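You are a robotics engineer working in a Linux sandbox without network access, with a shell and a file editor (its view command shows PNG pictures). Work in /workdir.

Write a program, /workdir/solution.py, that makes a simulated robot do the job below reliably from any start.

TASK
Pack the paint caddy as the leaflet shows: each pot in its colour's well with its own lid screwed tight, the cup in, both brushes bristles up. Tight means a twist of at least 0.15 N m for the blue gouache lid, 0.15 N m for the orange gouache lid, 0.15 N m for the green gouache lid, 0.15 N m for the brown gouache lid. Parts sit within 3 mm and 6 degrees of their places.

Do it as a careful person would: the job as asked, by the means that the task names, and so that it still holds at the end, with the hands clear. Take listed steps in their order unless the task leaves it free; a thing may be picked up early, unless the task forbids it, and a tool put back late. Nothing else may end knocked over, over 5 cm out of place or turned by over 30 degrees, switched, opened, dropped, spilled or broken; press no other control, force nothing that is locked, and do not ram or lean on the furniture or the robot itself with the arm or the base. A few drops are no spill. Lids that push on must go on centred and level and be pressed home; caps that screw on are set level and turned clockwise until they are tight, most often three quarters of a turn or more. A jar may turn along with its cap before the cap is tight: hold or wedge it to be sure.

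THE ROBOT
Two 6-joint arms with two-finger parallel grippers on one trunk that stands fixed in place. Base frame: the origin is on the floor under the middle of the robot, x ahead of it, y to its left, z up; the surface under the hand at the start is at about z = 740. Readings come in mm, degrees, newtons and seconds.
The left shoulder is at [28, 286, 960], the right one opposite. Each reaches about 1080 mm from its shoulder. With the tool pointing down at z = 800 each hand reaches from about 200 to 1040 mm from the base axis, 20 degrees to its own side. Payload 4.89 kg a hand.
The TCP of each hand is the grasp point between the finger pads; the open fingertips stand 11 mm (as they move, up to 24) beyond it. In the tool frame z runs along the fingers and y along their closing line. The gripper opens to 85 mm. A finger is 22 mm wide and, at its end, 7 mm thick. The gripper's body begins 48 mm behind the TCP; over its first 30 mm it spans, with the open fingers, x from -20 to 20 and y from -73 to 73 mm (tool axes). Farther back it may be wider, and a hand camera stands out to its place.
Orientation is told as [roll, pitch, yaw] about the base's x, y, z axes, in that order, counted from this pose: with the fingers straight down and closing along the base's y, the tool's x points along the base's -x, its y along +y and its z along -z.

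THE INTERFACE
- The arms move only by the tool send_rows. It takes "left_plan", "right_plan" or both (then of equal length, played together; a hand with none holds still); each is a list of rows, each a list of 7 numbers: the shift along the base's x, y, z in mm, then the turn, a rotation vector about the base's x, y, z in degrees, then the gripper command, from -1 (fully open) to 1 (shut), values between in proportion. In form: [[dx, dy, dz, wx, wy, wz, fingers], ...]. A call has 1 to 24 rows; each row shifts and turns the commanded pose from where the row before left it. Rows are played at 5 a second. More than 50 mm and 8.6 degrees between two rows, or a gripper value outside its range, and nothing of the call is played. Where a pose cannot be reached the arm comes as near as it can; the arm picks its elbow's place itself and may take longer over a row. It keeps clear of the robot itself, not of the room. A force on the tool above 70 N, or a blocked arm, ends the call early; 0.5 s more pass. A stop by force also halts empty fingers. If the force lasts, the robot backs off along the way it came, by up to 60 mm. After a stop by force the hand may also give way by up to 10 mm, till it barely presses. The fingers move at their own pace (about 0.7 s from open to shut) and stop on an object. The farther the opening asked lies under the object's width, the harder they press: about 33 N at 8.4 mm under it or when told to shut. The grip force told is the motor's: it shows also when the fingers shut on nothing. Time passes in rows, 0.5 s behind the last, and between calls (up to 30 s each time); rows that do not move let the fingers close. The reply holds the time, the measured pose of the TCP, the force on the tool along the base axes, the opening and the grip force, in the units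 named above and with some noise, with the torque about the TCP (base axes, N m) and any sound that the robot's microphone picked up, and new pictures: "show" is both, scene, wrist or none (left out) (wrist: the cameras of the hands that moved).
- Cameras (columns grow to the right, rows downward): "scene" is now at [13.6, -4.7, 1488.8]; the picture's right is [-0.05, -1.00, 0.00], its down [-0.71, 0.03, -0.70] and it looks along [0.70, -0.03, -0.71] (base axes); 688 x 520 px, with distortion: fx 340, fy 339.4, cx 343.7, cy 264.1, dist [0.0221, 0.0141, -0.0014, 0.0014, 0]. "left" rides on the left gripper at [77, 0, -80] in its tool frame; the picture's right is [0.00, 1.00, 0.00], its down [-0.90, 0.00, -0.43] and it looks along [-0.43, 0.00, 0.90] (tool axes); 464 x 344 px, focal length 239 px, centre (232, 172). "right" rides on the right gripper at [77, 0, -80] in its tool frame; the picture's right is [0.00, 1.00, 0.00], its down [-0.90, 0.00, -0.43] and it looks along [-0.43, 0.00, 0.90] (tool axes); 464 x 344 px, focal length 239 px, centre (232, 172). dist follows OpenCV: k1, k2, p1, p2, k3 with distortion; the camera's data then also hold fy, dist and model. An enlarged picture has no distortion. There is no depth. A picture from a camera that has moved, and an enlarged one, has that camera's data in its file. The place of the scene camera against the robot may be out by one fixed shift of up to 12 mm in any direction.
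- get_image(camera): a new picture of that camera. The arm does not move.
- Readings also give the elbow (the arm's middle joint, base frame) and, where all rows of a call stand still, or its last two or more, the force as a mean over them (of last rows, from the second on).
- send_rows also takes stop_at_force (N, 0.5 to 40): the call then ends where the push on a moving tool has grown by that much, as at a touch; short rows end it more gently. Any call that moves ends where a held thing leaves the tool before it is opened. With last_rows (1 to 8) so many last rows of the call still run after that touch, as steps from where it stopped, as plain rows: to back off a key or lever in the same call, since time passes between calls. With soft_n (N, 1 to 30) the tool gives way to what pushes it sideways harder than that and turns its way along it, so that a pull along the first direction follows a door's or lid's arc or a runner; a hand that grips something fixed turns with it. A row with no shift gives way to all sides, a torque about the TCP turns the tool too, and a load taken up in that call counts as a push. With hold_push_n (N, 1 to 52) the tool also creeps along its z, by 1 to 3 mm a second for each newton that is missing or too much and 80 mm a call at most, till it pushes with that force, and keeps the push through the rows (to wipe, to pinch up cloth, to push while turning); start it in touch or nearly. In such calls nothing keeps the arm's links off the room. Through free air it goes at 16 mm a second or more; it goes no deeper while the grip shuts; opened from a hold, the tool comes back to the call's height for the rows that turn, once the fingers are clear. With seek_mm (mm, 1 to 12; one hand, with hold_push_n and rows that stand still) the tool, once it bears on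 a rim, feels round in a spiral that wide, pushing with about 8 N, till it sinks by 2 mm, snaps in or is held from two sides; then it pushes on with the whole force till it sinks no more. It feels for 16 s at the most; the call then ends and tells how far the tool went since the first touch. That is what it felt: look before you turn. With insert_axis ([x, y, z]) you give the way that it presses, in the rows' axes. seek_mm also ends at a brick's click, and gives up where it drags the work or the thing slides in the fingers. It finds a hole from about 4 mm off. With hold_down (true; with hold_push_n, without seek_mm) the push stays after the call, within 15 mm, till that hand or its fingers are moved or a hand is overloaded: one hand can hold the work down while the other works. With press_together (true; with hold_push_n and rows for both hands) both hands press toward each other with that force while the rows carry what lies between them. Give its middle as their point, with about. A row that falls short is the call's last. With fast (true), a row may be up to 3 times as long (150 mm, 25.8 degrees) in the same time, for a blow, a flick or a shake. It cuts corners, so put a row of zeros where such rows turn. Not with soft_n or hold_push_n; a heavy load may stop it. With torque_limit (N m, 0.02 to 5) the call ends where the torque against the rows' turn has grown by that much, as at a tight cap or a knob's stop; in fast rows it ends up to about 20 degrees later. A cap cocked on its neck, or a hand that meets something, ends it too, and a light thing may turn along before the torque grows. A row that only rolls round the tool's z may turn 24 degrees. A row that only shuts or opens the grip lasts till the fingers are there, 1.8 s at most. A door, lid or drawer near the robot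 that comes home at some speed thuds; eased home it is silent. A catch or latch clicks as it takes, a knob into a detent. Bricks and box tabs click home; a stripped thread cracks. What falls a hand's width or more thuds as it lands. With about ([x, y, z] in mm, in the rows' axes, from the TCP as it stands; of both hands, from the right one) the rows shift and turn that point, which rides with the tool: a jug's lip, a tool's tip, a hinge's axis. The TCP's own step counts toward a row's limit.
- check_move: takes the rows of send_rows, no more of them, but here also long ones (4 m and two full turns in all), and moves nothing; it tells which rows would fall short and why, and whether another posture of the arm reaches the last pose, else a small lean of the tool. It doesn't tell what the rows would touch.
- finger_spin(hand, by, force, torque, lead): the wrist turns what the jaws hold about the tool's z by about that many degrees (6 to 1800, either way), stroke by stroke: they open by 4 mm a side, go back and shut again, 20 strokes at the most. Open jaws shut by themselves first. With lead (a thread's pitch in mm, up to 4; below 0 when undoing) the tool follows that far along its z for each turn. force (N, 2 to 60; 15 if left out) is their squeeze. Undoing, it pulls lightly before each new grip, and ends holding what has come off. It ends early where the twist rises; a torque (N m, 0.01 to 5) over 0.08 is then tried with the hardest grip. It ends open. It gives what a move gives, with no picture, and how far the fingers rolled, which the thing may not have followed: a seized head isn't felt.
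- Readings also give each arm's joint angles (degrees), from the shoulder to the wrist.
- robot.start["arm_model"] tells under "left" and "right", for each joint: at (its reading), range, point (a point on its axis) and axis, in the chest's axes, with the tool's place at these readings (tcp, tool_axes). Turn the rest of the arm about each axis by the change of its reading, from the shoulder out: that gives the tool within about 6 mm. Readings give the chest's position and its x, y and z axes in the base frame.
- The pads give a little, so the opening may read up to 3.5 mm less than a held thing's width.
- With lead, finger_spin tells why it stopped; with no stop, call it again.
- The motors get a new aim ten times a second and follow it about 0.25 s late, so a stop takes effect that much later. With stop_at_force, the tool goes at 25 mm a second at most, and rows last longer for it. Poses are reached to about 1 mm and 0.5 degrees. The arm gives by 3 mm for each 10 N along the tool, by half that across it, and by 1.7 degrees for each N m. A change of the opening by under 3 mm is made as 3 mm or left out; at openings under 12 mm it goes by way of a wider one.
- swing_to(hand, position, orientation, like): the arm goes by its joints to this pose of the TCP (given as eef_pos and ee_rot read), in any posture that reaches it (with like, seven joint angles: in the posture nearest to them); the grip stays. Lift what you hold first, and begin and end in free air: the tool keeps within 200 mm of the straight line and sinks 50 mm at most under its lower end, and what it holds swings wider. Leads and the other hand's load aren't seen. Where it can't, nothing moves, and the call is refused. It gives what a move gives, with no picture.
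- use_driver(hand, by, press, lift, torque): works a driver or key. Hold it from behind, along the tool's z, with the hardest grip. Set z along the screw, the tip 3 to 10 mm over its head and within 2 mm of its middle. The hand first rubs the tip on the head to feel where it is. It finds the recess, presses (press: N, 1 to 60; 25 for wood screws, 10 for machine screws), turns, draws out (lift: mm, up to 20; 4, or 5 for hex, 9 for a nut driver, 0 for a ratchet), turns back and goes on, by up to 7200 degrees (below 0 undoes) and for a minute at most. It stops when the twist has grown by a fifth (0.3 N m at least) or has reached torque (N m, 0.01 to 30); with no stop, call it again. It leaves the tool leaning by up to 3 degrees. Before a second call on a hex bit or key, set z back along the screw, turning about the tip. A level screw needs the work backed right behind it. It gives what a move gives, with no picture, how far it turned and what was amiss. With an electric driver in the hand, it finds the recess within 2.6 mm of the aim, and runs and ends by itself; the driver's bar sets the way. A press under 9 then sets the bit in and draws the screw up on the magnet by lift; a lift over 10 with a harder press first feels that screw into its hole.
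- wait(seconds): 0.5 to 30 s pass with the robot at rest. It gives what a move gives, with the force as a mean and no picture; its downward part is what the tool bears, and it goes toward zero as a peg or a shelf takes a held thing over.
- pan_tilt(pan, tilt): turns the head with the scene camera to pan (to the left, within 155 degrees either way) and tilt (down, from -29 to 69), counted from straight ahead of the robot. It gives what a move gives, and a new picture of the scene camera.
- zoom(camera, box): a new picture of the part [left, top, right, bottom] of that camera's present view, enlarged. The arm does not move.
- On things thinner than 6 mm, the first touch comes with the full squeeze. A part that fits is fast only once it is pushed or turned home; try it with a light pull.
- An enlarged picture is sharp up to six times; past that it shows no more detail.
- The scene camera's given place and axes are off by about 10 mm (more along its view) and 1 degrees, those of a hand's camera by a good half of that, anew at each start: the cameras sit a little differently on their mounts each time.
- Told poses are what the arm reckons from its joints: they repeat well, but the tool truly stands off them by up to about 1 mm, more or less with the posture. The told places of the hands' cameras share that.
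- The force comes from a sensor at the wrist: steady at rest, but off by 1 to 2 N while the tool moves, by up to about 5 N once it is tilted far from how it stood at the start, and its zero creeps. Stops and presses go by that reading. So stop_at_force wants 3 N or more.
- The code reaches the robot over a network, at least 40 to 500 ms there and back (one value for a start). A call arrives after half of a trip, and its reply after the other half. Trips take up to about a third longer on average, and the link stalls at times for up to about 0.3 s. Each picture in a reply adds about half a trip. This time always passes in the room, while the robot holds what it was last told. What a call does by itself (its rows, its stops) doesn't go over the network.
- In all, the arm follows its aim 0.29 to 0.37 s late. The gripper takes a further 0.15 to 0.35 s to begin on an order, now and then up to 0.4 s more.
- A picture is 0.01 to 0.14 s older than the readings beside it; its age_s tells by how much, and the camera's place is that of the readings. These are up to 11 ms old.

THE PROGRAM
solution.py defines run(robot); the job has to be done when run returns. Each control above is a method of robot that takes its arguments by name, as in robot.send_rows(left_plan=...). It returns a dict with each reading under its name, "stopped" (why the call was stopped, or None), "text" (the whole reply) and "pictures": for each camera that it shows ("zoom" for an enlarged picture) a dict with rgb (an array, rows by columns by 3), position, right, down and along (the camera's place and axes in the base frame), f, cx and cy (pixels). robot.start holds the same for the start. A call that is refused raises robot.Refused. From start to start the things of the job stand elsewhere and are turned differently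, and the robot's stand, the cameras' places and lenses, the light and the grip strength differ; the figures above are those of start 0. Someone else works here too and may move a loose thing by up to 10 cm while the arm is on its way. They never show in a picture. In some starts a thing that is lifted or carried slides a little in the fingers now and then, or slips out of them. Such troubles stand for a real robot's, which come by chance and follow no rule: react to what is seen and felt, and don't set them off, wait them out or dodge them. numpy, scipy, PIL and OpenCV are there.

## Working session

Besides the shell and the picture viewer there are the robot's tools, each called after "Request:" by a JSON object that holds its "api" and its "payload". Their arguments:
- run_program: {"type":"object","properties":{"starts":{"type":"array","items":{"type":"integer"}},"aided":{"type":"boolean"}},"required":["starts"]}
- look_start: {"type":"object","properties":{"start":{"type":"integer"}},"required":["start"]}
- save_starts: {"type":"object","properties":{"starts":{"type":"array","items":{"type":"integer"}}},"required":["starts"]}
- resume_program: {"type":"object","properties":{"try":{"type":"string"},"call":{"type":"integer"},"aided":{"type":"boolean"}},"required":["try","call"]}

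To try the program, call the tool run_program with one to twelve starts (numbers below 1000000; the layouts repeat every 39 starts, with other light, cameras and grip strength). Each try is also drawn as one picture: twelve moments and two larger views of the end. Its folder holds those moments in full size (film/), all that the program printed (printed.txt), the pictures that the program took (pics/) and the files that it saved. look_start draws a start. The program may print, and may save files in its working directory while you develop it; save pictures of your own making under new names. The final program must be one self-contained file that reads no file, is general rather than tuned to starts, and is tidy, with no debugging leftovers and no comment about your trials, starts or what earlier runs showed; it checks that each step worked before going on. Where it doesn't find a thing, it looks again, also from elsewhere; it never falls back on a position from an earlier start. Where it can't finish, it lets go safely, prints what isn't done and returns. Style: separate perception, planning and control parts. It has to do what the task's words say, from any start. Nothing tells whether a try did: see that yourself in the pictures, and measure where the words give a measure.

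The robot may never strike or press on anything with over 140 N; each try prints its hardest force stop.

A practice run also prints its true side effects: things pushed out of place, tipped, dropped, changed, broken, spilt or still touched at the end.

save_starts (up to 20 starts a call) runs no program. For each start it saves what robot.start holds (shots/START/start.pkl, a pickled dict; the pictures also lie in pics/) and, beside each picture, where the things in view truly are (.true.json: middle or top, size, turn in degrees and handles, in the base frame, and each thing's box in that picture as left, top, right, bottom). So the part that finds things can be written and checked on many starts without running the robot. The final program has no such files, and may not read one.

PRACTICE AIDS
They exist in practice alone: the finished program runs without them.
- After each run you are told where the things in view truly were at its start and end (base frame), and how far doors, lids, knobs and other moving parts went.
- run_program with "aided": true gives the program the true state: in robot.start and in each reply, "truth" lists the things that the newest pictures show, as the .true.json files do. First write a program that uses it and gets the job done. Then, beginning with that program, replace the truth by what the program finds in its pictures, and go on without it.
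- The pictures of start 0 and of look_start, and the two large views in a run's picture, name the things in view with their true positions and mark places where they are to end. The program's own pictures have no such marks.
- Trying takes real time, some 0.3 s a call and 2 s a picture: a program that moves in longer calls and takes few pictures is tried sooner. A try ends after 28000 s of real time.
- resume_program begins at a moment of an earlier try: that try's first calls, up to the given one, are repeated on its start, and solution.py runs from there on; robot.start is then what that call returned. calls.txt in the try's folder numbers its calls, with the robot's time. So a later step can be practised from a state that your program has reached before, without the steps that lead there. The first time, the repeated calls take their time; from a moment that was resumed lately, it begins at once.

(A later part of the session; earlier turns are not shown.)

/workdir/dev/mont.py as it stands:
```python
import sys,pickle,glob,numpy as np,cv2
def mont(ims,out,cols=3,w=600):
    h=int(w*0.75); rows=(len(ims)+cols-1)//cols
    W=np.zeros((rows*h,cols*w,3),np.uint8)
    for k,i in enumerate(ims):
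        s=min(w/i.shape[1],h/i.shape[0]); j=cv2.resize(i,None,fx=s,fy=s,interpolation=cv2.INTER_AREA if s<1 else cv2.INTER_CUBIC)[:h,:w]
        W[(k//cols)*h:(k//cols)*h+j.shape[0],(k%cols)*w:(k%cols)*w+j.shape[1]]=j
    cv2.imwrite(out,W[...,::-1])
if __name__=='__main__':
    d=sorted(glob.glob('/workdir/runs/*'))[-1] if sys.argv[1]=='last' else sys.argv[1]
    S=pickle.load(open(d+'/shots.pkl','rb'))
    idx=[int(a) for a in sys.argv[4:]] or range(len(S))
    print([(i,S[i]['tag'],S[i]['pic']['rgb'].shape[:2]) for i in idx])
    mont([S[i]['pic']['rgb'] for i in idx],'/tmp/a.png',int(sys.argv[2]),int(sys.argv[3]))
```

View /tmp/s.png

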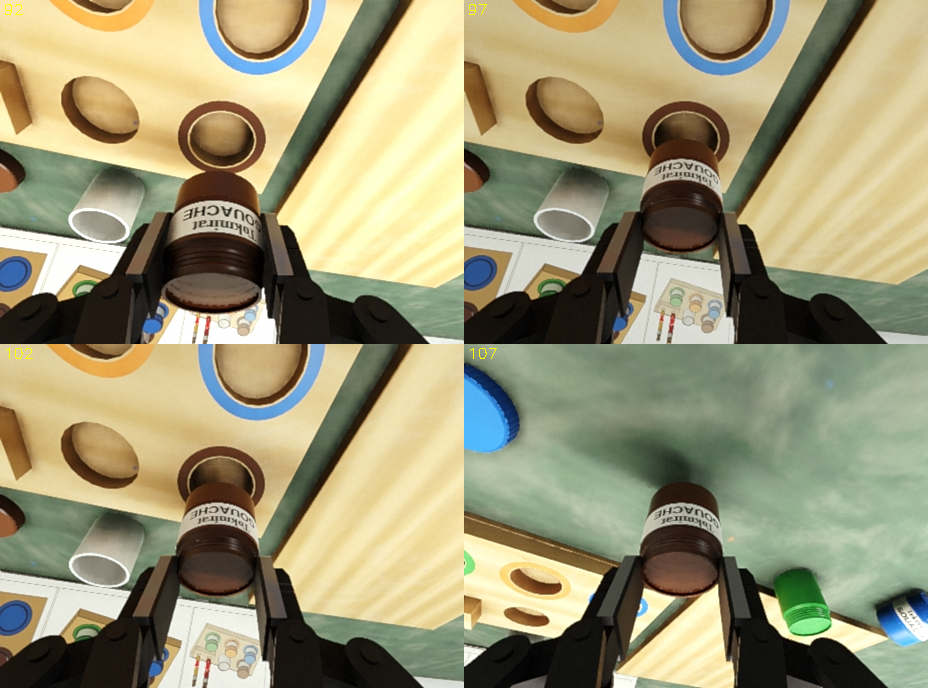

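```bash
cd /workdir/dev && cat c4_sight.py; grep -n "HOVER\|APPROACH *=" *.py | grep -v "^t\|^x"
```

```text
# ======================================================================================
# Perception: keeping the model up to date
# ======================================================================================

SURE_SCORE = {"pot": 0.3, "lid": 0.36, "cup": 0.52, "brush": 0.36}


def around(thing, margin):
    return np.vstack([thing.surface(8) + margin * step for step in np.vstack([np.eye(3), -np.eye(3)])])


class Sight:
    """Looks for things with the cameras and writes what it finds into the world."""

    def __init__(self, eyes, world):
        self.eyes, self.world = eyes, world
        self.phantoms = []

    def tiles(self):
        """Two enlarged pictures that cover the bench between them."""
        return [self.eyes.close_up("scene", cube([760.0, y, TABLE_Z], [330.0, 310.0, 0.0])) for y in (190.0, -380.0)]

    def caddy_view(self, caddy):
        return self.eyes.close_up("scene", apply(caddy, cube([0, 0, 25.0], [140.0, 95.0, 25.0])))

    def find_caddy(self):
        """Sights the caddy from the head; gives the sighting, or None."""
        tiles = self.tiles()
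        self.eyes.cameras["scene"].balance(tiles)
        caddy, match = search_caddy(tiles, (420.0, -550.0), (1100.0, 400.0), np.arange(-180, 180, 3))
        sighting = ring_sighting(self.caddy_view(caddy), caddy) if match > 0.1 else None
        if sighting is not None:
            frame_of = lambda v: level_frame(*(caddy[:2, 3] + v[:2]), yaw_of(caddy) + v[2])
            self.world.caddy = frame_of(least_squares(lambda v: sighting.misses(frame_of(v)), np.full(3, 1e-3)).x)
        return sighting

    def follow_caddy(self):
        """Checks from the head that the caddy is where it was, and finds it anew if it isn't."""
        world, old = self.world, self.world.caddy
        seen = track_caddy(self.caddy_view(old), world, old[:3, 3])
        if seen is not None:
            world.caddy = level_frame(*seen[:2, 3], yaw_of(seen))
        elif self.find_caddy() is None:
            return
        carried = world.caddy @ np.linalg.inv(old)
        for name, thing in world.things.items():
            if flat_distance(thing.centre, world.place(name, old).centre) < 3.0:
                world.things[name] = thing.moved(carried)

    def measure_furniture(self):
        measure_bench(self.eyes.cameras["scene"].whole, self.world)
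        self.world.boards = find_boards(self.tiles(), self.world)

    def review(self, names):
        """Checks from the head that these parts are where they were, and searches for those that are not."""
        world, tiles = self.world, self.tiles()

        def stays(thing):
            tile = min(tiles, key=lambda v: np.abs(v.project(thing.centre) / v.size - 0.5).max())
            score, seen = refine([tile], thing, at_rest(thing), world)
            return score > 0.8 * LEAST_SCORE[thing.shape.kind] and flat_distance(seen.centre, thing.centre) < 4.0

        doubtful = {n: world.things.get(n) for n in names if n not in world.things or not stays(world.things[n])}
        self.survey(list(doubtful), tiles)
        world.things.update({n: thing for n, thing in doubtful.items() if thing and n not in world.things})

    def survey(self, names, tiles):
        """Looks over the whole bench for these parts."""
        world, close_ups, found = self.world, [], []
        for name in names:
            world.things.pop(name, None)
        for name in names:
            spots = []
            for tile in tiles:
                for point in (tile.on_level(p, TABLE_Z + 25.0) for p in paint_spots(tile, PARTS[name][1], world)):
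                    spots += [point] if all(flat_distance(point, s) > 12.0 for s in spots) else []
            for point in spots:
                room = cube(point, [58.0, 58.0, 25.0])
                view = next((v for v in close_ups if v.inside(v.project(room)).all()), None)
                if view is None:
                    view = self.eyes.close_up("scene", cube(point, [70.0, 70.0, 30.0]))
                    close_ups.append(view)
                found.append(best_fit(view, guesses(view, name, view.project(point), world), world))
        self.enter(found)

    def enter(self, found):
        world = self.world
        real = [(score, t) for score, t in found if t is not None and not any(is_near(t, p) for p in self.phantoms)]
        world.things.update({name: t.settled() for name, t in pick_out(real, world).items()})
        if not world.rack:
            on_rack = [t for t in world.things.values() if t.shape.kind == "brush" and t.tilt > 85.0
                       and abs(t.lowest - TABLE_Z - BOARD_SIZE[2] - RAIL_SIZE[2]) < 3.0]
            world.rack = [box for brush in on_rack for box in rack_under(brush)]

    def examine(self, views, name, point):
        """The part as pictures from several sides show it near that point, or None."""
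        world = self.world
        found = [free_fit(views, name, cloud, world) for cloud in paint_clouds(views, name, point, world)]
        place = world.place(name)
        if place.shape is LID and flat_distance(place.centre, point) < 130.0:
            lid = free_fit(views, name, place.centre, world)[1]
            if caps(lid, world.place(lid.colour + " pot")):
                found.append((np.median([fit_near(view, lid, world)[0] for view in views]), lid))
        found = [pair for pair in found if not any(is_near(pair[1], phantom) for phantom in self.phantoms)]
        thing = pick_out(found, world).get(name)
        if thing is None:
            return None
        thing = thing.settled()
        floor = world.caddy[2, 3] + WELL_FLOOR
        levels = [TABLE_Z] + [b.top for b in world.supports(thing.shape) if b.edge_distance(thing.centre) < 5.0]
        level = min(levels + [floor] * (len(levels) > 1), key=lambda z: abs(z - thing.lowest))
        return thing.resting_on(level) if abs(level - thing.lowest) < 2.5 else thing

    def closer_look(self, arm, thing):
        """The thing as the hand's camera shows it at or near where it is believed to be, or None."""
        world, sure = self.world, SURE_SCORE[thing.shape.kind]
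        view = self.eyes.close_up(arm.side, around(thing, 14.0), arm.state)
        guess = slide(view, thing, 8.0)[1]
        found = [refine([view], guess, at_rest(guess, 0.03), world)]
        if thing.is_plain:
            rivals = candidates(view, thing.name, world)
        else:
            stays = lambda t: np.concatenate([(t.centre - thing.centre) / 0.5, at_rest(thing, 0.02)(t)])
            rivals, found = found, [refine([view], thing, stays, world)]
        score, seen = max(rivals + [(s + 0.1 * (s > sure), t) for s, t in found], key=lambda pair: pair[0])
        if score < sure or abs(seen.tilt - thing.tilt) > 8.0 or head_lead(view, seen, world) < -0.2:
            return None
        return seen.settled()

    def is_at(self, thing, arm=None):
        """The thing as a picture shows it standing at about that place, or None."""
        view = (self.eyes.close_up(arm.side, around(thing, 14.0), arm.state) if arm
                else self.eyes.close_up("scene", around(thing, 40.0)))
        score, seen = fit_near(view, thing, self.world)
        return seen if score > (CAPPED_SCORE if thing.shape is LID else 0.8 * SURE_SCORE[thing.shape.kind]) else None

    def held(self, view, tool, load):
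        """The held thing as the hand's camera shows it, or None. It may have slid down or swung in the fingers."""
        expected, pivot = load.moved(tool), tool[:3, 3] + 13.0 * tool[:3, 2]
        sideways, drops = unit(cross(tool[:3, 1], UP)), np.arange(-3.0, 3.1, 1.5)[:, None] * UP
        slips = []
        for swing, side, drop in product(range(-42, 43, 6), range(-15, 16, 3), range(-14, 22, 7)):
            guess = expected.moved(shifted(turned_about(np.eye(4), pivot, swing * tool[:3, 1]), side * sideways - drop * UP))
            fit = fit_at(view, guess, view.project(guess.centre + drops) - view.project(guess.centre))
            doubt = 0.03 * np.sqrt(abs(side) + abs(swing) / 2.0) + 0.002 * abs(drop)
            slips.append((fit.max() - doubt / 2, doubt, Thing(guess.name, guess.centre + drops[np.argmax(fit)], guess.axis)))
        slips.sort(key=lambda slip: -slip[0])
        slid = next(slip for slip in slips if slip[1] < 0.05)
        fits = [(doubt, *refine([view], guess, in_fingers(guess, tool), self.world, (2.2, 1.5, 1.2)))
                for _, doubt, guess in [(0.0, 0.0, expected), slid] + slips[:6]]
        _, score, seen = max(fits, key=lambda fit: fit[1] - fit[0])
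        return seen if score > SURE_SCORE[seen.shape.kind] else None

    def socket(self, view, name):
        """The part's place in the caddy as this picture shows it, or None."""
        world = self.world
        caddy = track_caddy(view, world, world.place(name).centre)
        if caddy is None:
            return None
        place = world.place(name, caddy)
        if place.shape is LID:
            well = world.place(place.colour + " pot", caddy)
            prior = lambda t: np.concatenate([(t.centre - well.centre) / [0.25, 0.25, 0.15], (t.axis - UP) * 300.0])
            score, pot = refine([view], well, prior, world, reaches=(1.8, 1.2))
            place.centre += (pot.centre - well.centre) * (score > 0.15)
        return place
d_plan.py:121:HOVER, APPROACH = 64.0, 70.0
d_plan.py:189:            gap = self.clearance([shifted(frame, HOVER * UP), frame, backed(frame, APPROACH)], width + 10.0,
e_job.py:177:            arm.travel(shifted(placing[1], HOVER * UP))
```

```bash
cd /workdir/dev && cat c2_parts.py
```

```text
# ======================================================================================
# Perception: the parts
# ======================================================================================

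LEAST_SCORE = {"pot": 0.25, "lid": 0.3, "cup": 0.45, "brush": 0.3}
CAPPED_SCORE = 0.44  # an open pot looks a little like its lid, so a lid on its own pot needs a better fit


class Contour:
    """The lines that a picture shows of a thing: its outline, and the rim of the end that faces the camera."""

    def __init__(self, view, thing, count):
        points = np.vstack([thing.circle(r, h, 48) for r, h in thing.shape.profile])
        pixels = view.project(points)
        hull = cv2.convexHull(pixels.astype(np.float32), returnPoints=False)[:, 0]
        loop = np.append(hull, hull[0])
        run = np.concatenate([[0.0], np.cumsum(np.linalg.norm(np.diff(pixels[loop], axis=0), axis=1))])
        ticks = np.linspace(0.0, run[-1], count, endpoint=False)
        self.model = np.column_stack([np.interp(ticks, run, column) for column in points[loop].T])
        self.normals = loop_normals(view.project(self.model))
        self.outer = np.ones(count, bool)
        radius, height = thing.shape.profile[-1]
        to_camera = unit(view.frame[:3, 3] - thing.centre - height * thing.axis)
        if thing.shape.kind != "brush" and to_camera @ thing.axis > 0.15:
            rim = thing.circle(radius, height, count * 3 // 4)
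            near = unit(rim - rim.mean(0)) @ unit(to_camera - (to_camera @ thing.axis) * thing.axis) > 0.35
            self.model = np.vstack([self.model, rim[near]])
            self.normals = np.vstack([self.normals, loop_normals(view.project(rim))[near]])
            self.outer = np.concatenate([self.outer, np.zeros(near.sum(), bool)])
        self.pixels, self.scale = view.project(self.model), view.scale(thing.centre)


def in_sight(view, points, world, ignore=()):
    """Which of the points lie in the picture with no finger and no known thing before them."""
    pixels = view.project(points)
    seen = view.inside(pixels, 3.0)
    rays = unit(view.frame[:3, 3] - points)
    probes = points[:, None] + rays[:, None] * np.arange(3.0, 110.0, 5.0)[:, None]
    solids = [t for n, t in world.things.items() if n not in ignore and flat_distance(t.centre, points[0]) < 200.0]
    for solid in solids + (world.boxes() if world.caddy is not None else []):
        seen &= solid.distance(probes).min(1) > -0.5
    if view.hand is not None:
        for hull in view.hand.screens(view, ignore):
            seen &= np.array([cv2.pointPolygonTest(hull, (float(u), float(v)), False) < 0 for u, v in pixels])
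    return seen


class HandState:
    """A hand as it stood when its camera took a picture."""

    def __init__(self, tool, opening, load):
        self.tool, self.opening, self.load = tool, opening, load

    def screens(self, view, ignore):
        """Outlines, in the picture, of the fingers and of what they hold."""
        face, tip = self.opening / 2, fingertip(self.opening)
        finger = np.array([(x, y, z) for x in (-12.5, 12.5) for y, z in
                           ((face - 1.2, tip + 1.5), (face + 9, tip + 1.5), (face + 24, tip - 32), (face - 1.2, tip - 60),
                            (face + 40, tip - 60))])
        bodies = [finger, finger * [1, -1, 1]]
        if self.load and self.load.name not in ignore:
            bodies.append(self.load.surface(16))
        return [cv2.convexHull(view.project(apply(self.tool, body)).astype(np.float32)) for body in bodies]


def fit_at(view, thing, shifts, pace=1.5):
    """How well the thing's contour fits the picture when it is shifted by each of these pixel offsets."""
    lines = Contour(view, thing, 40)
    at = lambda image, mm: sample(image, (lines.pixels + mm * lines.scale * lines.normals)[:, None] + shifts)
    paint = view.paint(thing.colour)
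    contrast = np.linalg.norm(at(view.tone, pace) - at(view.tone, -pace), axis=-1)
    painted = at(paint, -2.5) * (1.0 - at(paint, 2.5) * lines.outer[:, None])
    floor = 0.5 if thing.shape is CUP else 0.15
    return (contrast / (contrast + 0.06) * (floor + (1.0 - floor) * painted)).mean(0)


def lattice(reach, pace, dimensions):
    steps = np.arange(-reach, reach + 0.1, pace)
    return np.stack(np.meshgrid(*[steps] * dimensions, indexing="ij"), -1).reshape(-1, dimensions)


def slide(view, thing, reach, pace=1.5):
    """Moves the thing over its level to where its contour fits the picture best; gives the fit and the thing."""
    shifts = lattice(reach, pace, 2) * view.scale(thing.centre)
    fit = fit_at(view, thing, shifts, pace)
    best = int(np.argmax(fit))
    centre = view.on_level(view.project(thing.centre) + shifts[best], thing.centre[2])
    return float(fit[best]), Thing(thing.name, centre, thing.axis)


def part_edges(view, thing, reach_mm, world):
    """The edges found near the thing's contour, their strengths, and how many contour points are in sight."""
    lines = Contour(view, thing, 96)
    seen = in_sight(view, lines.model, world, ignore=(thing.name,))
    reach, gap = max(reach_mm * lines.scale, 2.0), max(1.2 * lines.scale, 1.8)
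    found, strength = scan_edges(view, lines.pixels, lines.normals, reach, gap, None)
    if thing.shape is not CUP:
        by_paint = scan_edges(view, lines.pixels, lines.normals, reach, gap, view.paint(thing.colour))
        use = lines.outer & (by_paint[1] > 0.15)
        found = np.where(use, by_paint[0], found)
        beside = lines.pixels[:, None] + (found[:, None] + [-gap, gap])[..., None] * lines.normals[:, None]
        on_label = sample(view.paint("white") * (view.tone.min(-1) > 0.7), beside).max(1) * (thing.shape is POT)
        strength = np.where(use, by_paint[1], np.where(lines.outer, 0.3, 1.0 - on_label) * strength)
    keep = seen & (strength > 0.1)
    pixels = lines.pixels + found[:, None] * lines.normals
    return Edges(view, lines.model[keep], pixels[keep], lines.normals[keep], lines.scale), strength[keep], int(seen.sum())


def refine(views, thing, prior, world, reaches=(3.0, 1.8, 1.2)):
    """Fits the thing's pose to the pictures' edges. prior(thing) gives residuals of what else is known of it.

    Gives the share of its contour that the pictures bear out, and the thing."""
    for reach in reaches:
        found = [part_edges(view, thing, reach, world) for view in views]
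        strength = np.concatenate([f[1] for f in found])
        if len(strength) < 12:
            return 0.0, thing
        sides, weights = np.array(across(thing.axis)), np.sqrt(strength)
        change = lambda v, t=thing: shifted(turned_about(np.eye(4), t.centre, v[3:] @ sides), v[:3])
        misses = lambda frame: np.concatenate([f[0].misses(frame) for f in found])

        def residuals(values):
            frame = change(values)
            return np.concatenate([weights * robust(misses(frame), reach / 4), prior(thing.moved(frame)),
                                   values / [12, 12, 12, 20, 20]])

        frame = change(least_squares(residuals, np.full(5, 1e-3), method="lm", max_nfev=150, xtol=1e-3, ftol=1e-4).x)
        left, thing = misses(frame), thing.moved(frame)
    slack = max(0.7, 1.0 / found[0][0].scale)
    return float((strength * np.exp(-(left / slack) ** 2)).sum() / max(sum(f[2] for f in found), 40)), thing


def fit_near(view, thing, world):
    """The score and pose of the best fit that stays close to the thing's pose."""
    prior = lambda t: np.concatenate([(t.centre - thing.centre) / [1.0, 1.0, 2.0], (t.axis - thing.axis) / 0.08])
    return refine([view], thing, prior, world)


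def at_rest(guess, slant=10.0):
    """The prior of a thing that rests like the guess: on the same level, and standing or lying if that does."""
    standing, lying = abs(guess.axis[2]) > 0.995, abs(guess.axis[2]) < 0.05
    stiffness = np.array([standing, standing, lying]) * 600.0
    height = guess.centre[2]
    if standing or lying:
        return lambda t: np.append(t.axis * stiffness, (t.centre[2] - height) / 0.2)
    return lambda t: np.append((t.axis - guess.axis) / slant, (t.lowest - guess.lowest) / 0.3)


def in_fingers(guess, tool):
    """The prior of a thing that is held: about midway between the pads, and like the guess but for its height."""
    sideways = unit(cross(tool[:3, 1], UP))
    return lambda t: np.array([(t.centre - tool[:3, 3]) @ tool[:3, 1], t.axis @ tool[:3, 1] / 0.01,
                               (t.centre - guess.centre) @ sideways / 0.35, (t.centre[2] - guess.centre[2]) / 3.0,
                               *(t.axis - guess.axis) / 0.012])


def guesses(view, name, pixel, world):
    """Ways in which the part may rest so that it shows at that pixel: standing, lying or leaning on an edge."""
    shape = PARTS[name][0]
    axes = [] if shape.kind == "brush" else [UP]
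    if shape is not LID:
        axes += [heading(a) for a in np.arange(0, 360, 7.5 if shape.kind == "brush" else 20)]
    painted = shape.profile[[0, -1], 1].mean()

    def resting(axis, level):
        height = Thing(name, [0, 0, 0], axis).resting_on(level).centre[2]
        return Thing(name, view.on_level(pixel, height) - painted * axis * [1, 1, 0], axis)

    found = [t for t in (resting(axis, TABLE_Z) for axis in axes) if world.level_at(t.centre, 6.0) == TABLE_Z]
    for box in world.supports(shape):
        found += [t for t in (resting(axis, box.top) for axis in axes) if box.edge_distance(t.centre) < 16.0]
        middle = resting(UP, TABLE_Z + 8.0).centre
        if shape.kind != "brush" and -16.0 < box.edge_distance(middle) < 40.0:
            found += [resting(turn(tilt * cross(UP, box.outward(middle))) @ UP, TABLE_Z) for tilt in (19.0, 28.0)]
    return found + [t for t in world.seats(name) if flat_distance(view.on_level(pixel, t.centre[2]), t.centre) < 25.0]


def unlikeliness(thing, world):
    """What a fit's score loses where the thing could hardly rest that way."""
    if thing.tilt < 5.0 and any(np.linalg.norm(thing.centre - t.centre) < 3.0 for t in world.seats(thing.name)):
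        return 0.0
    supports = world.supports(thing.shape)
    level = thing.lowest
    sunk = any(box.depth(thing.surface()) > 5.0 for box in world.supports(POT))
    if thing.tilt < 5.0 or thing.tilt > 85.0:
        borne = level < TABLE_Z + 3.0 or any(abs(box.top - level) < 3.0 and box.edge_distance(thing.centre) < 4.0
                                             for box in supports)
        return 0.04 * (thing.tilt > 85.0) + 0.2 * (sunk or not borne)
    foot = thing.centre - thing.shape.half * thing.axis
    leaning = any(abs(box.edge_distance(foot)) < thing.shape.radius
                  and angle_between(box.outward(foot), thing.axis * [1, 1, 0]) < 40.0 for box in supports)
    return 0.03 + 0.2 * (sunk or not leaning)


def ferrule_lead(view, brush):
    """How much more the picture shows of a metal ferrule at the brush's head than past its foot."""
    low, high = brush.shape.profile[[0, -1], 1]
    steps = np.arange(3.0, 14.0)[:, None]
    ends = np.array([brush.centre + (high + steps) * brush.axis, brush.centre + (low - steps) * brush.axis])
    head, foot = sample(view.paint("white"), view.project(ends)).mean(1)
    return float(head - foot)


def flipped(thing):
    """The thing end for end, with its painted part in the same place."""
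    return Thing(thing.name, thing.centre + thing.shape.profile[[0, -1], 1].sum() * thing.axis, -thing.axis)


def best_fit(view, options, world):
    """The best of these guesses at one part once each is fitted, with its score."""
    rough = [thing for _, thing in sorted((slide(view, t, 20.0, 2.0) for t in options), key=lambda pair: -pair[0])]
    lying = [t for t in rough if t.tilt > 85.0][:4]
    results = []
    for thing in [t for t in rough if t.tilt <= 85.0] + lying + [flipped(t) for t in lying[:1]]:
        thing = slide(view, thing, 6.0)[1]
        score, thing = refine([view], thing, at_rest(thing), world)
        if thing.shape.kind == "brush" and thing.tilt > 85.0 and ferrule_lead(view, thing) < 0.0:
            thing = flipped(thing)
        results.append((score - unlikeliness(thing, world), thing))
    return max(results, key=lambda pair: pair[0], default=(0.0, None))


def paint_spots(view, colour, world):
    """Pixels at the middles of patches of that paint that lie over the bench."""
    scale = view.scale(view.on_level(view.size / 2, TABLE_Z + 20.0))
    shrink = min(1.0, 0.5 / scale)
    paint = cv2.resize(view.paint(colour), None, fx=shrink, fy=shrink, interpolation=cv2.INTER_AREA)
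    if colour == "white":  # the leaflet is white too
        cells = (np.dstack(np.indices(paint.shape)[::-1]) + 0.5) / shrink
        paint = np.where(world.on_bench(view.on_level(cells, TABLE_Z)), paint, 0.3 * paint)
    thin = colour in ("red", "yellow")
    smooth = cv2.GaussianBlur(paint, (0, 0), (18.0 if thin else 11.0) * scale * shrink, borderType=cv2.BORDER_CONSTANT)
    peaks = (smooth == ndimage.maximum_filter(smooth, int(24 * scale * shrink))) & (smooth > (0.1 if thin else 0.25))
    pixels = (np.argwhere(peaks)[:, ::-1] + 0.5) / shrink
    return [p for p in pixels if world.on_bench(view.on_level(p, TABLE_Z + 25.0))]


def candidates(view, name, world):
    """Every place in the picture where the part may be, as (score, thing)."""
    results = [best_fit(view, guesses(view, name, pixel, world), world)
               for pixel in paint_spots(view, PARTS[name][1], world)]
    return [(score, thing) for score, thing in results if thing is not None]


def paint_clouds(views, name, point, world, count=3):
    """Points in space near the given one at which all the pictures show paint that no known part accounts for."""
    shape, colour = PARTS[name]
    pace, heights = 5.0, TABLE_Z + np.arange(6.0, 100.0, 5.0)
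    flat = point[:2] + lattice(130.0, pace, 2)
    grid = np.dstack([np.repeat(flat[:, None], len(heights), 1), np.tile(heights, (len(flat), 1))])
    shares = []
    for view in views:
        paint, pixels = view.paint(colour).copy(), view.project(grid)
        for other in world.things.values():
            if other.name != name and (other.colour == colour or shape is CUP or shape.kind == "brush"):
                hull = cv2.convexHull(np.clip(view.project(other.surface(16)), -2000, 2000).astype(np.int32))
                paint[cv2.fillConvexPoly(np.zeros(paint.shape, np.uint8), hull, 1) > 0] *= 0.25
        paint = cv2.GaussianBlur(paint, (0, 0), (14.0 if shape.kind == "brush" else 9.0) * view.scale(point))
        shares.append(np.where(view.inside(pixels), sample(paint, pixels), 0.0) + 0.04)
    side = int(round(np.sqrt(len(flat))))
    cloud = (np.prod(shares, axis=0) ** (1 / len(views))).reshape(side, side, -1)
    peaks = np.flatnonzero((cloud == ndimage.maximum_filter(cloud, (9, 9, 15))) & (cloud > 0.13))
    points = grid.reshape(-1, 3)[peaks[np.argsort(-cloud.ravel()[peaks])]]
    return [p for p in points if world.on_bench(p)][:count]


def directions(count):
    """Evenly spread unit vectors, with straight up and straight down among them."""
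    z = np.linspace(1.0, -1.0, count)
    angles = np.arange(count) * np.pi * (3.0 - np.sqrt(5.0))
    return np.column_stack([np.sqrt(1 - z * z) * np.cos(angles), np.sqrt(1 - z * z) * np.sin(angles), z])


def free_fit(views, name, point, world):
    """The part's pose near that point from pictures taken from several sides, however it rests, with its score."""
    shape, reach, pace = PARTS[name][0], 22.0, 2.0
    plane, offsets = lattice(reach, pace, 2), lattice(16.0, pace, 3)
    side = int(round(np.sqrt(len(plane))))
    cells = [((v.project(point + offsets) - v.project(point)) / v.scale(point) + reach)[None, :, ::-1] / pace + 0.5
             for v in views]
    rough = []
    for axis in directions(700 if shape.kind == "brush" else 220):
        thing = Thing(name, point - shape.profile[[0, -1], 1].mean() * axis, axis)
        fit = sum(sample(fit_at(v, thing, plane * v.scale(point), pace).astype(np.float32).reshape(side, side), cell)[0]
                  for v, cell in zip(views, cells))
        fit[thing.lowest + offsets[:, 2] < TABLE_Z - 6.0] = 0.0
        rough.append((fit.max(), Thing(name, thing.centre + offsets[np.argmax(fit)], axis)))
    starts = []
    for _, thing in sorted(rough, key=lambda pair: -pair[0]):
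        if len(starts) < 6 and all(angle_between(thing.axis, t.axis) > 20.0 for t in starts):
            starts.append(thing)
    afloat = lambda t: np.array([min(t.lowest - TABLE_Z, 0.0) / 0.5])
    fit = lambda t: refine(views, t, afloat, world, (3.5, 2.5, 1.8, 1.2))
    best = max(map(fit, starts), key=lambda pair: pair[0])
    ends = [best, fit(flipped(best[1]))]
    likelihood = lambda pair: pair[0] + 0.02 * pair[1].axis[2] + 0.2 * sum(head_lead(v, pair[1], world) for v in views)
    return max(pair[0] for pair in ends), max(ends, key=likelihood)[1]


def label_lead(view, pot):
    """How much more the picture shows of the white label above the pot's middle than below it."""
    bands = np.array([pot.circle(pot.shape.radius, height, 36) for height in (5, 7, 9, -5, -7, -9)])
    facing = unit(bands[0] - bands[0].mean(0)) @ unit(view.frame[:3, 3] - pot.centre) > 0.25
    white = sample(view.paint("white"), view.project(bands)) * facing
    return float(white[:3].sum() - white[3:].sum()) / (3 * max(facing.sum(), 8))


def hollow_lead(view, thing, world):
    """From -1 to 1, whether a cup or lid is open at the end where it should be; an open end has a bright rim."""
    facing = unit(view.frame[:3, 3] - thing.centre) @ thing.axis
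    radii = thing.shape.radius + np.arange(-6.0, 2.1, 0.5)
    rings = np.array([thing.circle(radius, np.sign(facing) * thing.shape.half, 32) for radius in radii])
    seen = in_sight(view, rings.reshape(-1, 3), world, (thing.name,)).reshape(len(rings), -1).all(0)
    if abs(facing) < 0.3 or seen.sum() < 9:
        return 0.0
    tone = cv2.GaussianBlur(view.tone.mean(-1), (0, 0), max(0.45 * view.scale(thing.centre), 0.6))
    tone = sample(tone, view.project(rings[:, seen]))
    tone = tone / tone[:3].mean()
    step = np.median(tone[6:13].max(0) - tone[2])
    ridge = np.percentile((tone - np.maximum(np.minimum.accumulate(tone), np.minimum.accumulate(tone[::-1])[::-1])).max(0), 70)
    hollow = 0.8 * ramp(step, 0.0, 0.24) + 1.2 * ramp(ridge, 0.0, 0.11) - 1.0
    return float(hollow * facing * abs(facing) * seen.mean() * (1 if thing.shape is CUP else -1))


def head_lead(view, thing, world):
    """How much the picture speaks for the thing's axis as it is, rather than end for end."""
    if thing.shape.kind == "brush":
        return ferrule_lead(view, thing)
    return label_lead(view, thing) if thing.shape is POT else hollow_lead(view, thing, world)


def pick_out(found, world):
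    """From (score, thing) pairs, the best one of each part, such that no two take the same room."""
    chosen = {}
    for score, thing in sorted(found, key=lambda pair: -pair[0]):
        others = [t for n, t in {**world.things, **chosen}.items() if n != thing.name]
        capped = [t for t in others if caps(thing, t)]
        least = CAPPED_SCORE if any(t.colour == thing.colour for t in capped) else LEAST_SCORE[thing.shape.kind]
        core = thing.centre + np.linspace(-0.7, 0.7, 5)[:, None] * thing.shape.half * thing.axis
        room = min([t.distance(core).min() for t in others if t not in capped], default=np.inf)
        if thing.name not in chosen and score > least and room > min(0.4 * thing.shape.radius, 0.2 * thing.shape.half):
            chosen[thing.name] = thing
    return chosen
```

```bash
cd /workdir/dev && cat lib.py; grep -ln "held" t*.py; cat ed.py
```

```text
import glob,pickle,os,sys
exec(''.join(open(f).read() for f in sorted(glob.glob('/workdir/dev/[a-e]*_*.py'))))
sys.path.insert(0,'/workdir/dev')
from mont import mont
np.set_printoptions(precision=2,suppress=True,linewidth=220)
def tname(n): return n.replace(' gouache','').replace(' stencil','').replace('white brush ','')
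def load(d):
    S=pickle.load(open(d+'/shots.pkl','rb')); st=pickle.load(open(d+'/start.pkl','rb'))
    cams={n:Camera(n,p) for n,p in st['pictures'].items()}
    T={}
    for s in S:
        s['view']=View(cams[s['cam']],s['pic']); T.update({tname(t['name']):t for t in s['truth']})
    return S,cams,T,st
DIRS=sorted(glob.glob('/workdir/runs/01[01]_start*'))
def true_world(T,f):
    W=World(); W.caddy=f
    W.boards=[Box(level_frame(*T[n]['centre'][:2],T[n]['yaw']+90),BOARD_SIZE) for n in T if 'board' in n]
    if len(W.boards)<2: b=T['thick brush']['centre']; W.boards=[Box(level_frame(b[0]-38,b[1]+dy,0),BOARD_SIZE) for dy in (-95,475)]
    W.far_wall=T['thick brush']['centre'][0]+310; W.leaflet_foot=np.array(T['thick brush']['centre'][:2])+[130,200]; W.right_wall=T['thick brush']['centre'][1]-440; W.front_edge=T['thick brush']['centre'][0]-430
    return W
def prep(d):
    cal=pickle.load(open('/tmp/cal.pkl','rb'))
    S,cams,T,st=load(d); f=cal[d][1]
    for n,c in cams.items():
        c.error=cal[d][0][n]; c.balance([s['view'] for s in S if s['cam']==n and s['tag'] in('tile','calib')])
    for s in S:
        if s['cam']!='scene':
            r=s['state']; R=Rotation.from_euler('xyz',r[s['cam']+'_ee_rot'],degrees=True).as_matrix()@TOOL_DOWN
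            s['view'].hand=HandState(pose(R,r[s['cam']+'_eef_pos']),r[s['cam']+'_width'],None)
    return S,cams,T,true_world(T,f)
def draw(v,things,k=1,W=None):
    im=cv2.resize(v.rgb,None,fx=k,fy=k,interpolation=cv2.INTER_CUBIC)
    for t in things:
        c=Contour(v,t,60); ok=in_sight(v,c.model,W,(t.name,)) if W else np.ones(len(c.model),bool)
        for p,o in zip(c.pixels,ok): cv2.circle(im,(int(p[0]*k),int(p[1]*k)),1,(255,0,255) if o else (0,255,255),-1)
    return im
import json
def layout(k,flip=1):
    st=pickle.load(open('/workdir/shots/%d/start.pkl'%k,'rb')); T={}
    for f in glob.glob('/workdir/shots/%d/pics/*.true.json'%k): T.update({tname(t['name']):t for t in json.load(open(f))['things']})
    c=T['wooden paint caddy']; W=true_world(T,level_frame(*c['centre'][:2],c['yaw'])); W.right_wall=T['thick brush']['centre'][1]-429; W.front_edge=T['thick brush']['centre'][0]-445
    for n,t in T.items():
        if n not in PARTS: continue
        p=np.array(t['centre'])
        if 'brush' in n: a=[1,0,0]
        elif t['tilt']>80: a=heading(t['yaw']+90*flip)
        elif t['tilt']>3: b=min(W.boards,key=lambda b:abs(b.edge_distance(p))); a=turn(t['tilt']*np.cross(UP,b.outward(p)))@UP
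        else: a=UP
        th=Thing(n,p,a)
        th=th.resting_on(762 if 'brush' in n else 740 if th.lowest<746 else 752); W.things[n]=th
    W.rack=rack_under(W.things['thick brush'])+rack_under(W.things['thin brush'])
    return st,W
ORDER=[c+' pot' for c in COLOURS]+[c+' lid' for c in COLOURS]+['cup','thick brush','thin brush']
def revive(o):
    if isinstance(o,dict):
        d={k:revive(v) for k,v in o.items() if k!='__c'}
        if '__c' not in o: return d
        c=globals()[o['__c']]
        if c is Thing: return Thing(d['name'],d['centre'],d['axis'])
        x=c.__new__(c); x.__dict__.update(d)
        if c is View: x.tone=np.sqrt(x.rgb.astype(np.float32)/255+0.02); x.maps={}
        return x
    if isinstance(o,list): return [revive(v) for v in o]
    return o
def shots(run):
    d=sorted(glob.glob("/workdir/runs/%s*"%run))[0]
    return [revive(pickle.loads(b)) for b in pickle.load(open(d+'/views.pkl','rb'))]
def sheet(S,path,cols=4,w=460):
    ims=[]
    for s in S:
        v=s['view']; k=w/v.size[0]
        im=draw(v,[s['seen']] if s.get('seen') else [],k,s['world'])
        if s.get('thing') and not s.get('seen'):
            for p in Contour(v,s['thing'],40).pixels: cv2.circle(im,(int(p[0]*k),int(p[1]*k)),1,(255,0,0),-1)
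        im=cv2.resize(im,(w,int(w*.75))); cv2.putText(im,'%d %s %s'%(s['n'],s['tag'],s['thing'].name if s.get('thing') else ''),(3,14),0,.5,(255,255,0),1); ims.append(im)
    while len(ims)%cols: ims.append(np.zeros_like(ims[0]))
    cv2.imwrite(path,np.vstack([np.hstack(ims[i:i+cols]) for i in range(0,len(ims),cols)])[...,::-1])
t20.py
t21.py
def sub(f,a,b,n=1):
    s=open(f).read(); assert a in s,(f,a); open(f,'w').write(s.replace(a,b) if n==0 else s.replace(a,b,n))
def cut(f,a,z,b):
    s=open(f).read(); i=s.index(a); j=s.index(z,i) if z else len(s); open(f,'w').write(s[:i]+b+s[j:])
```

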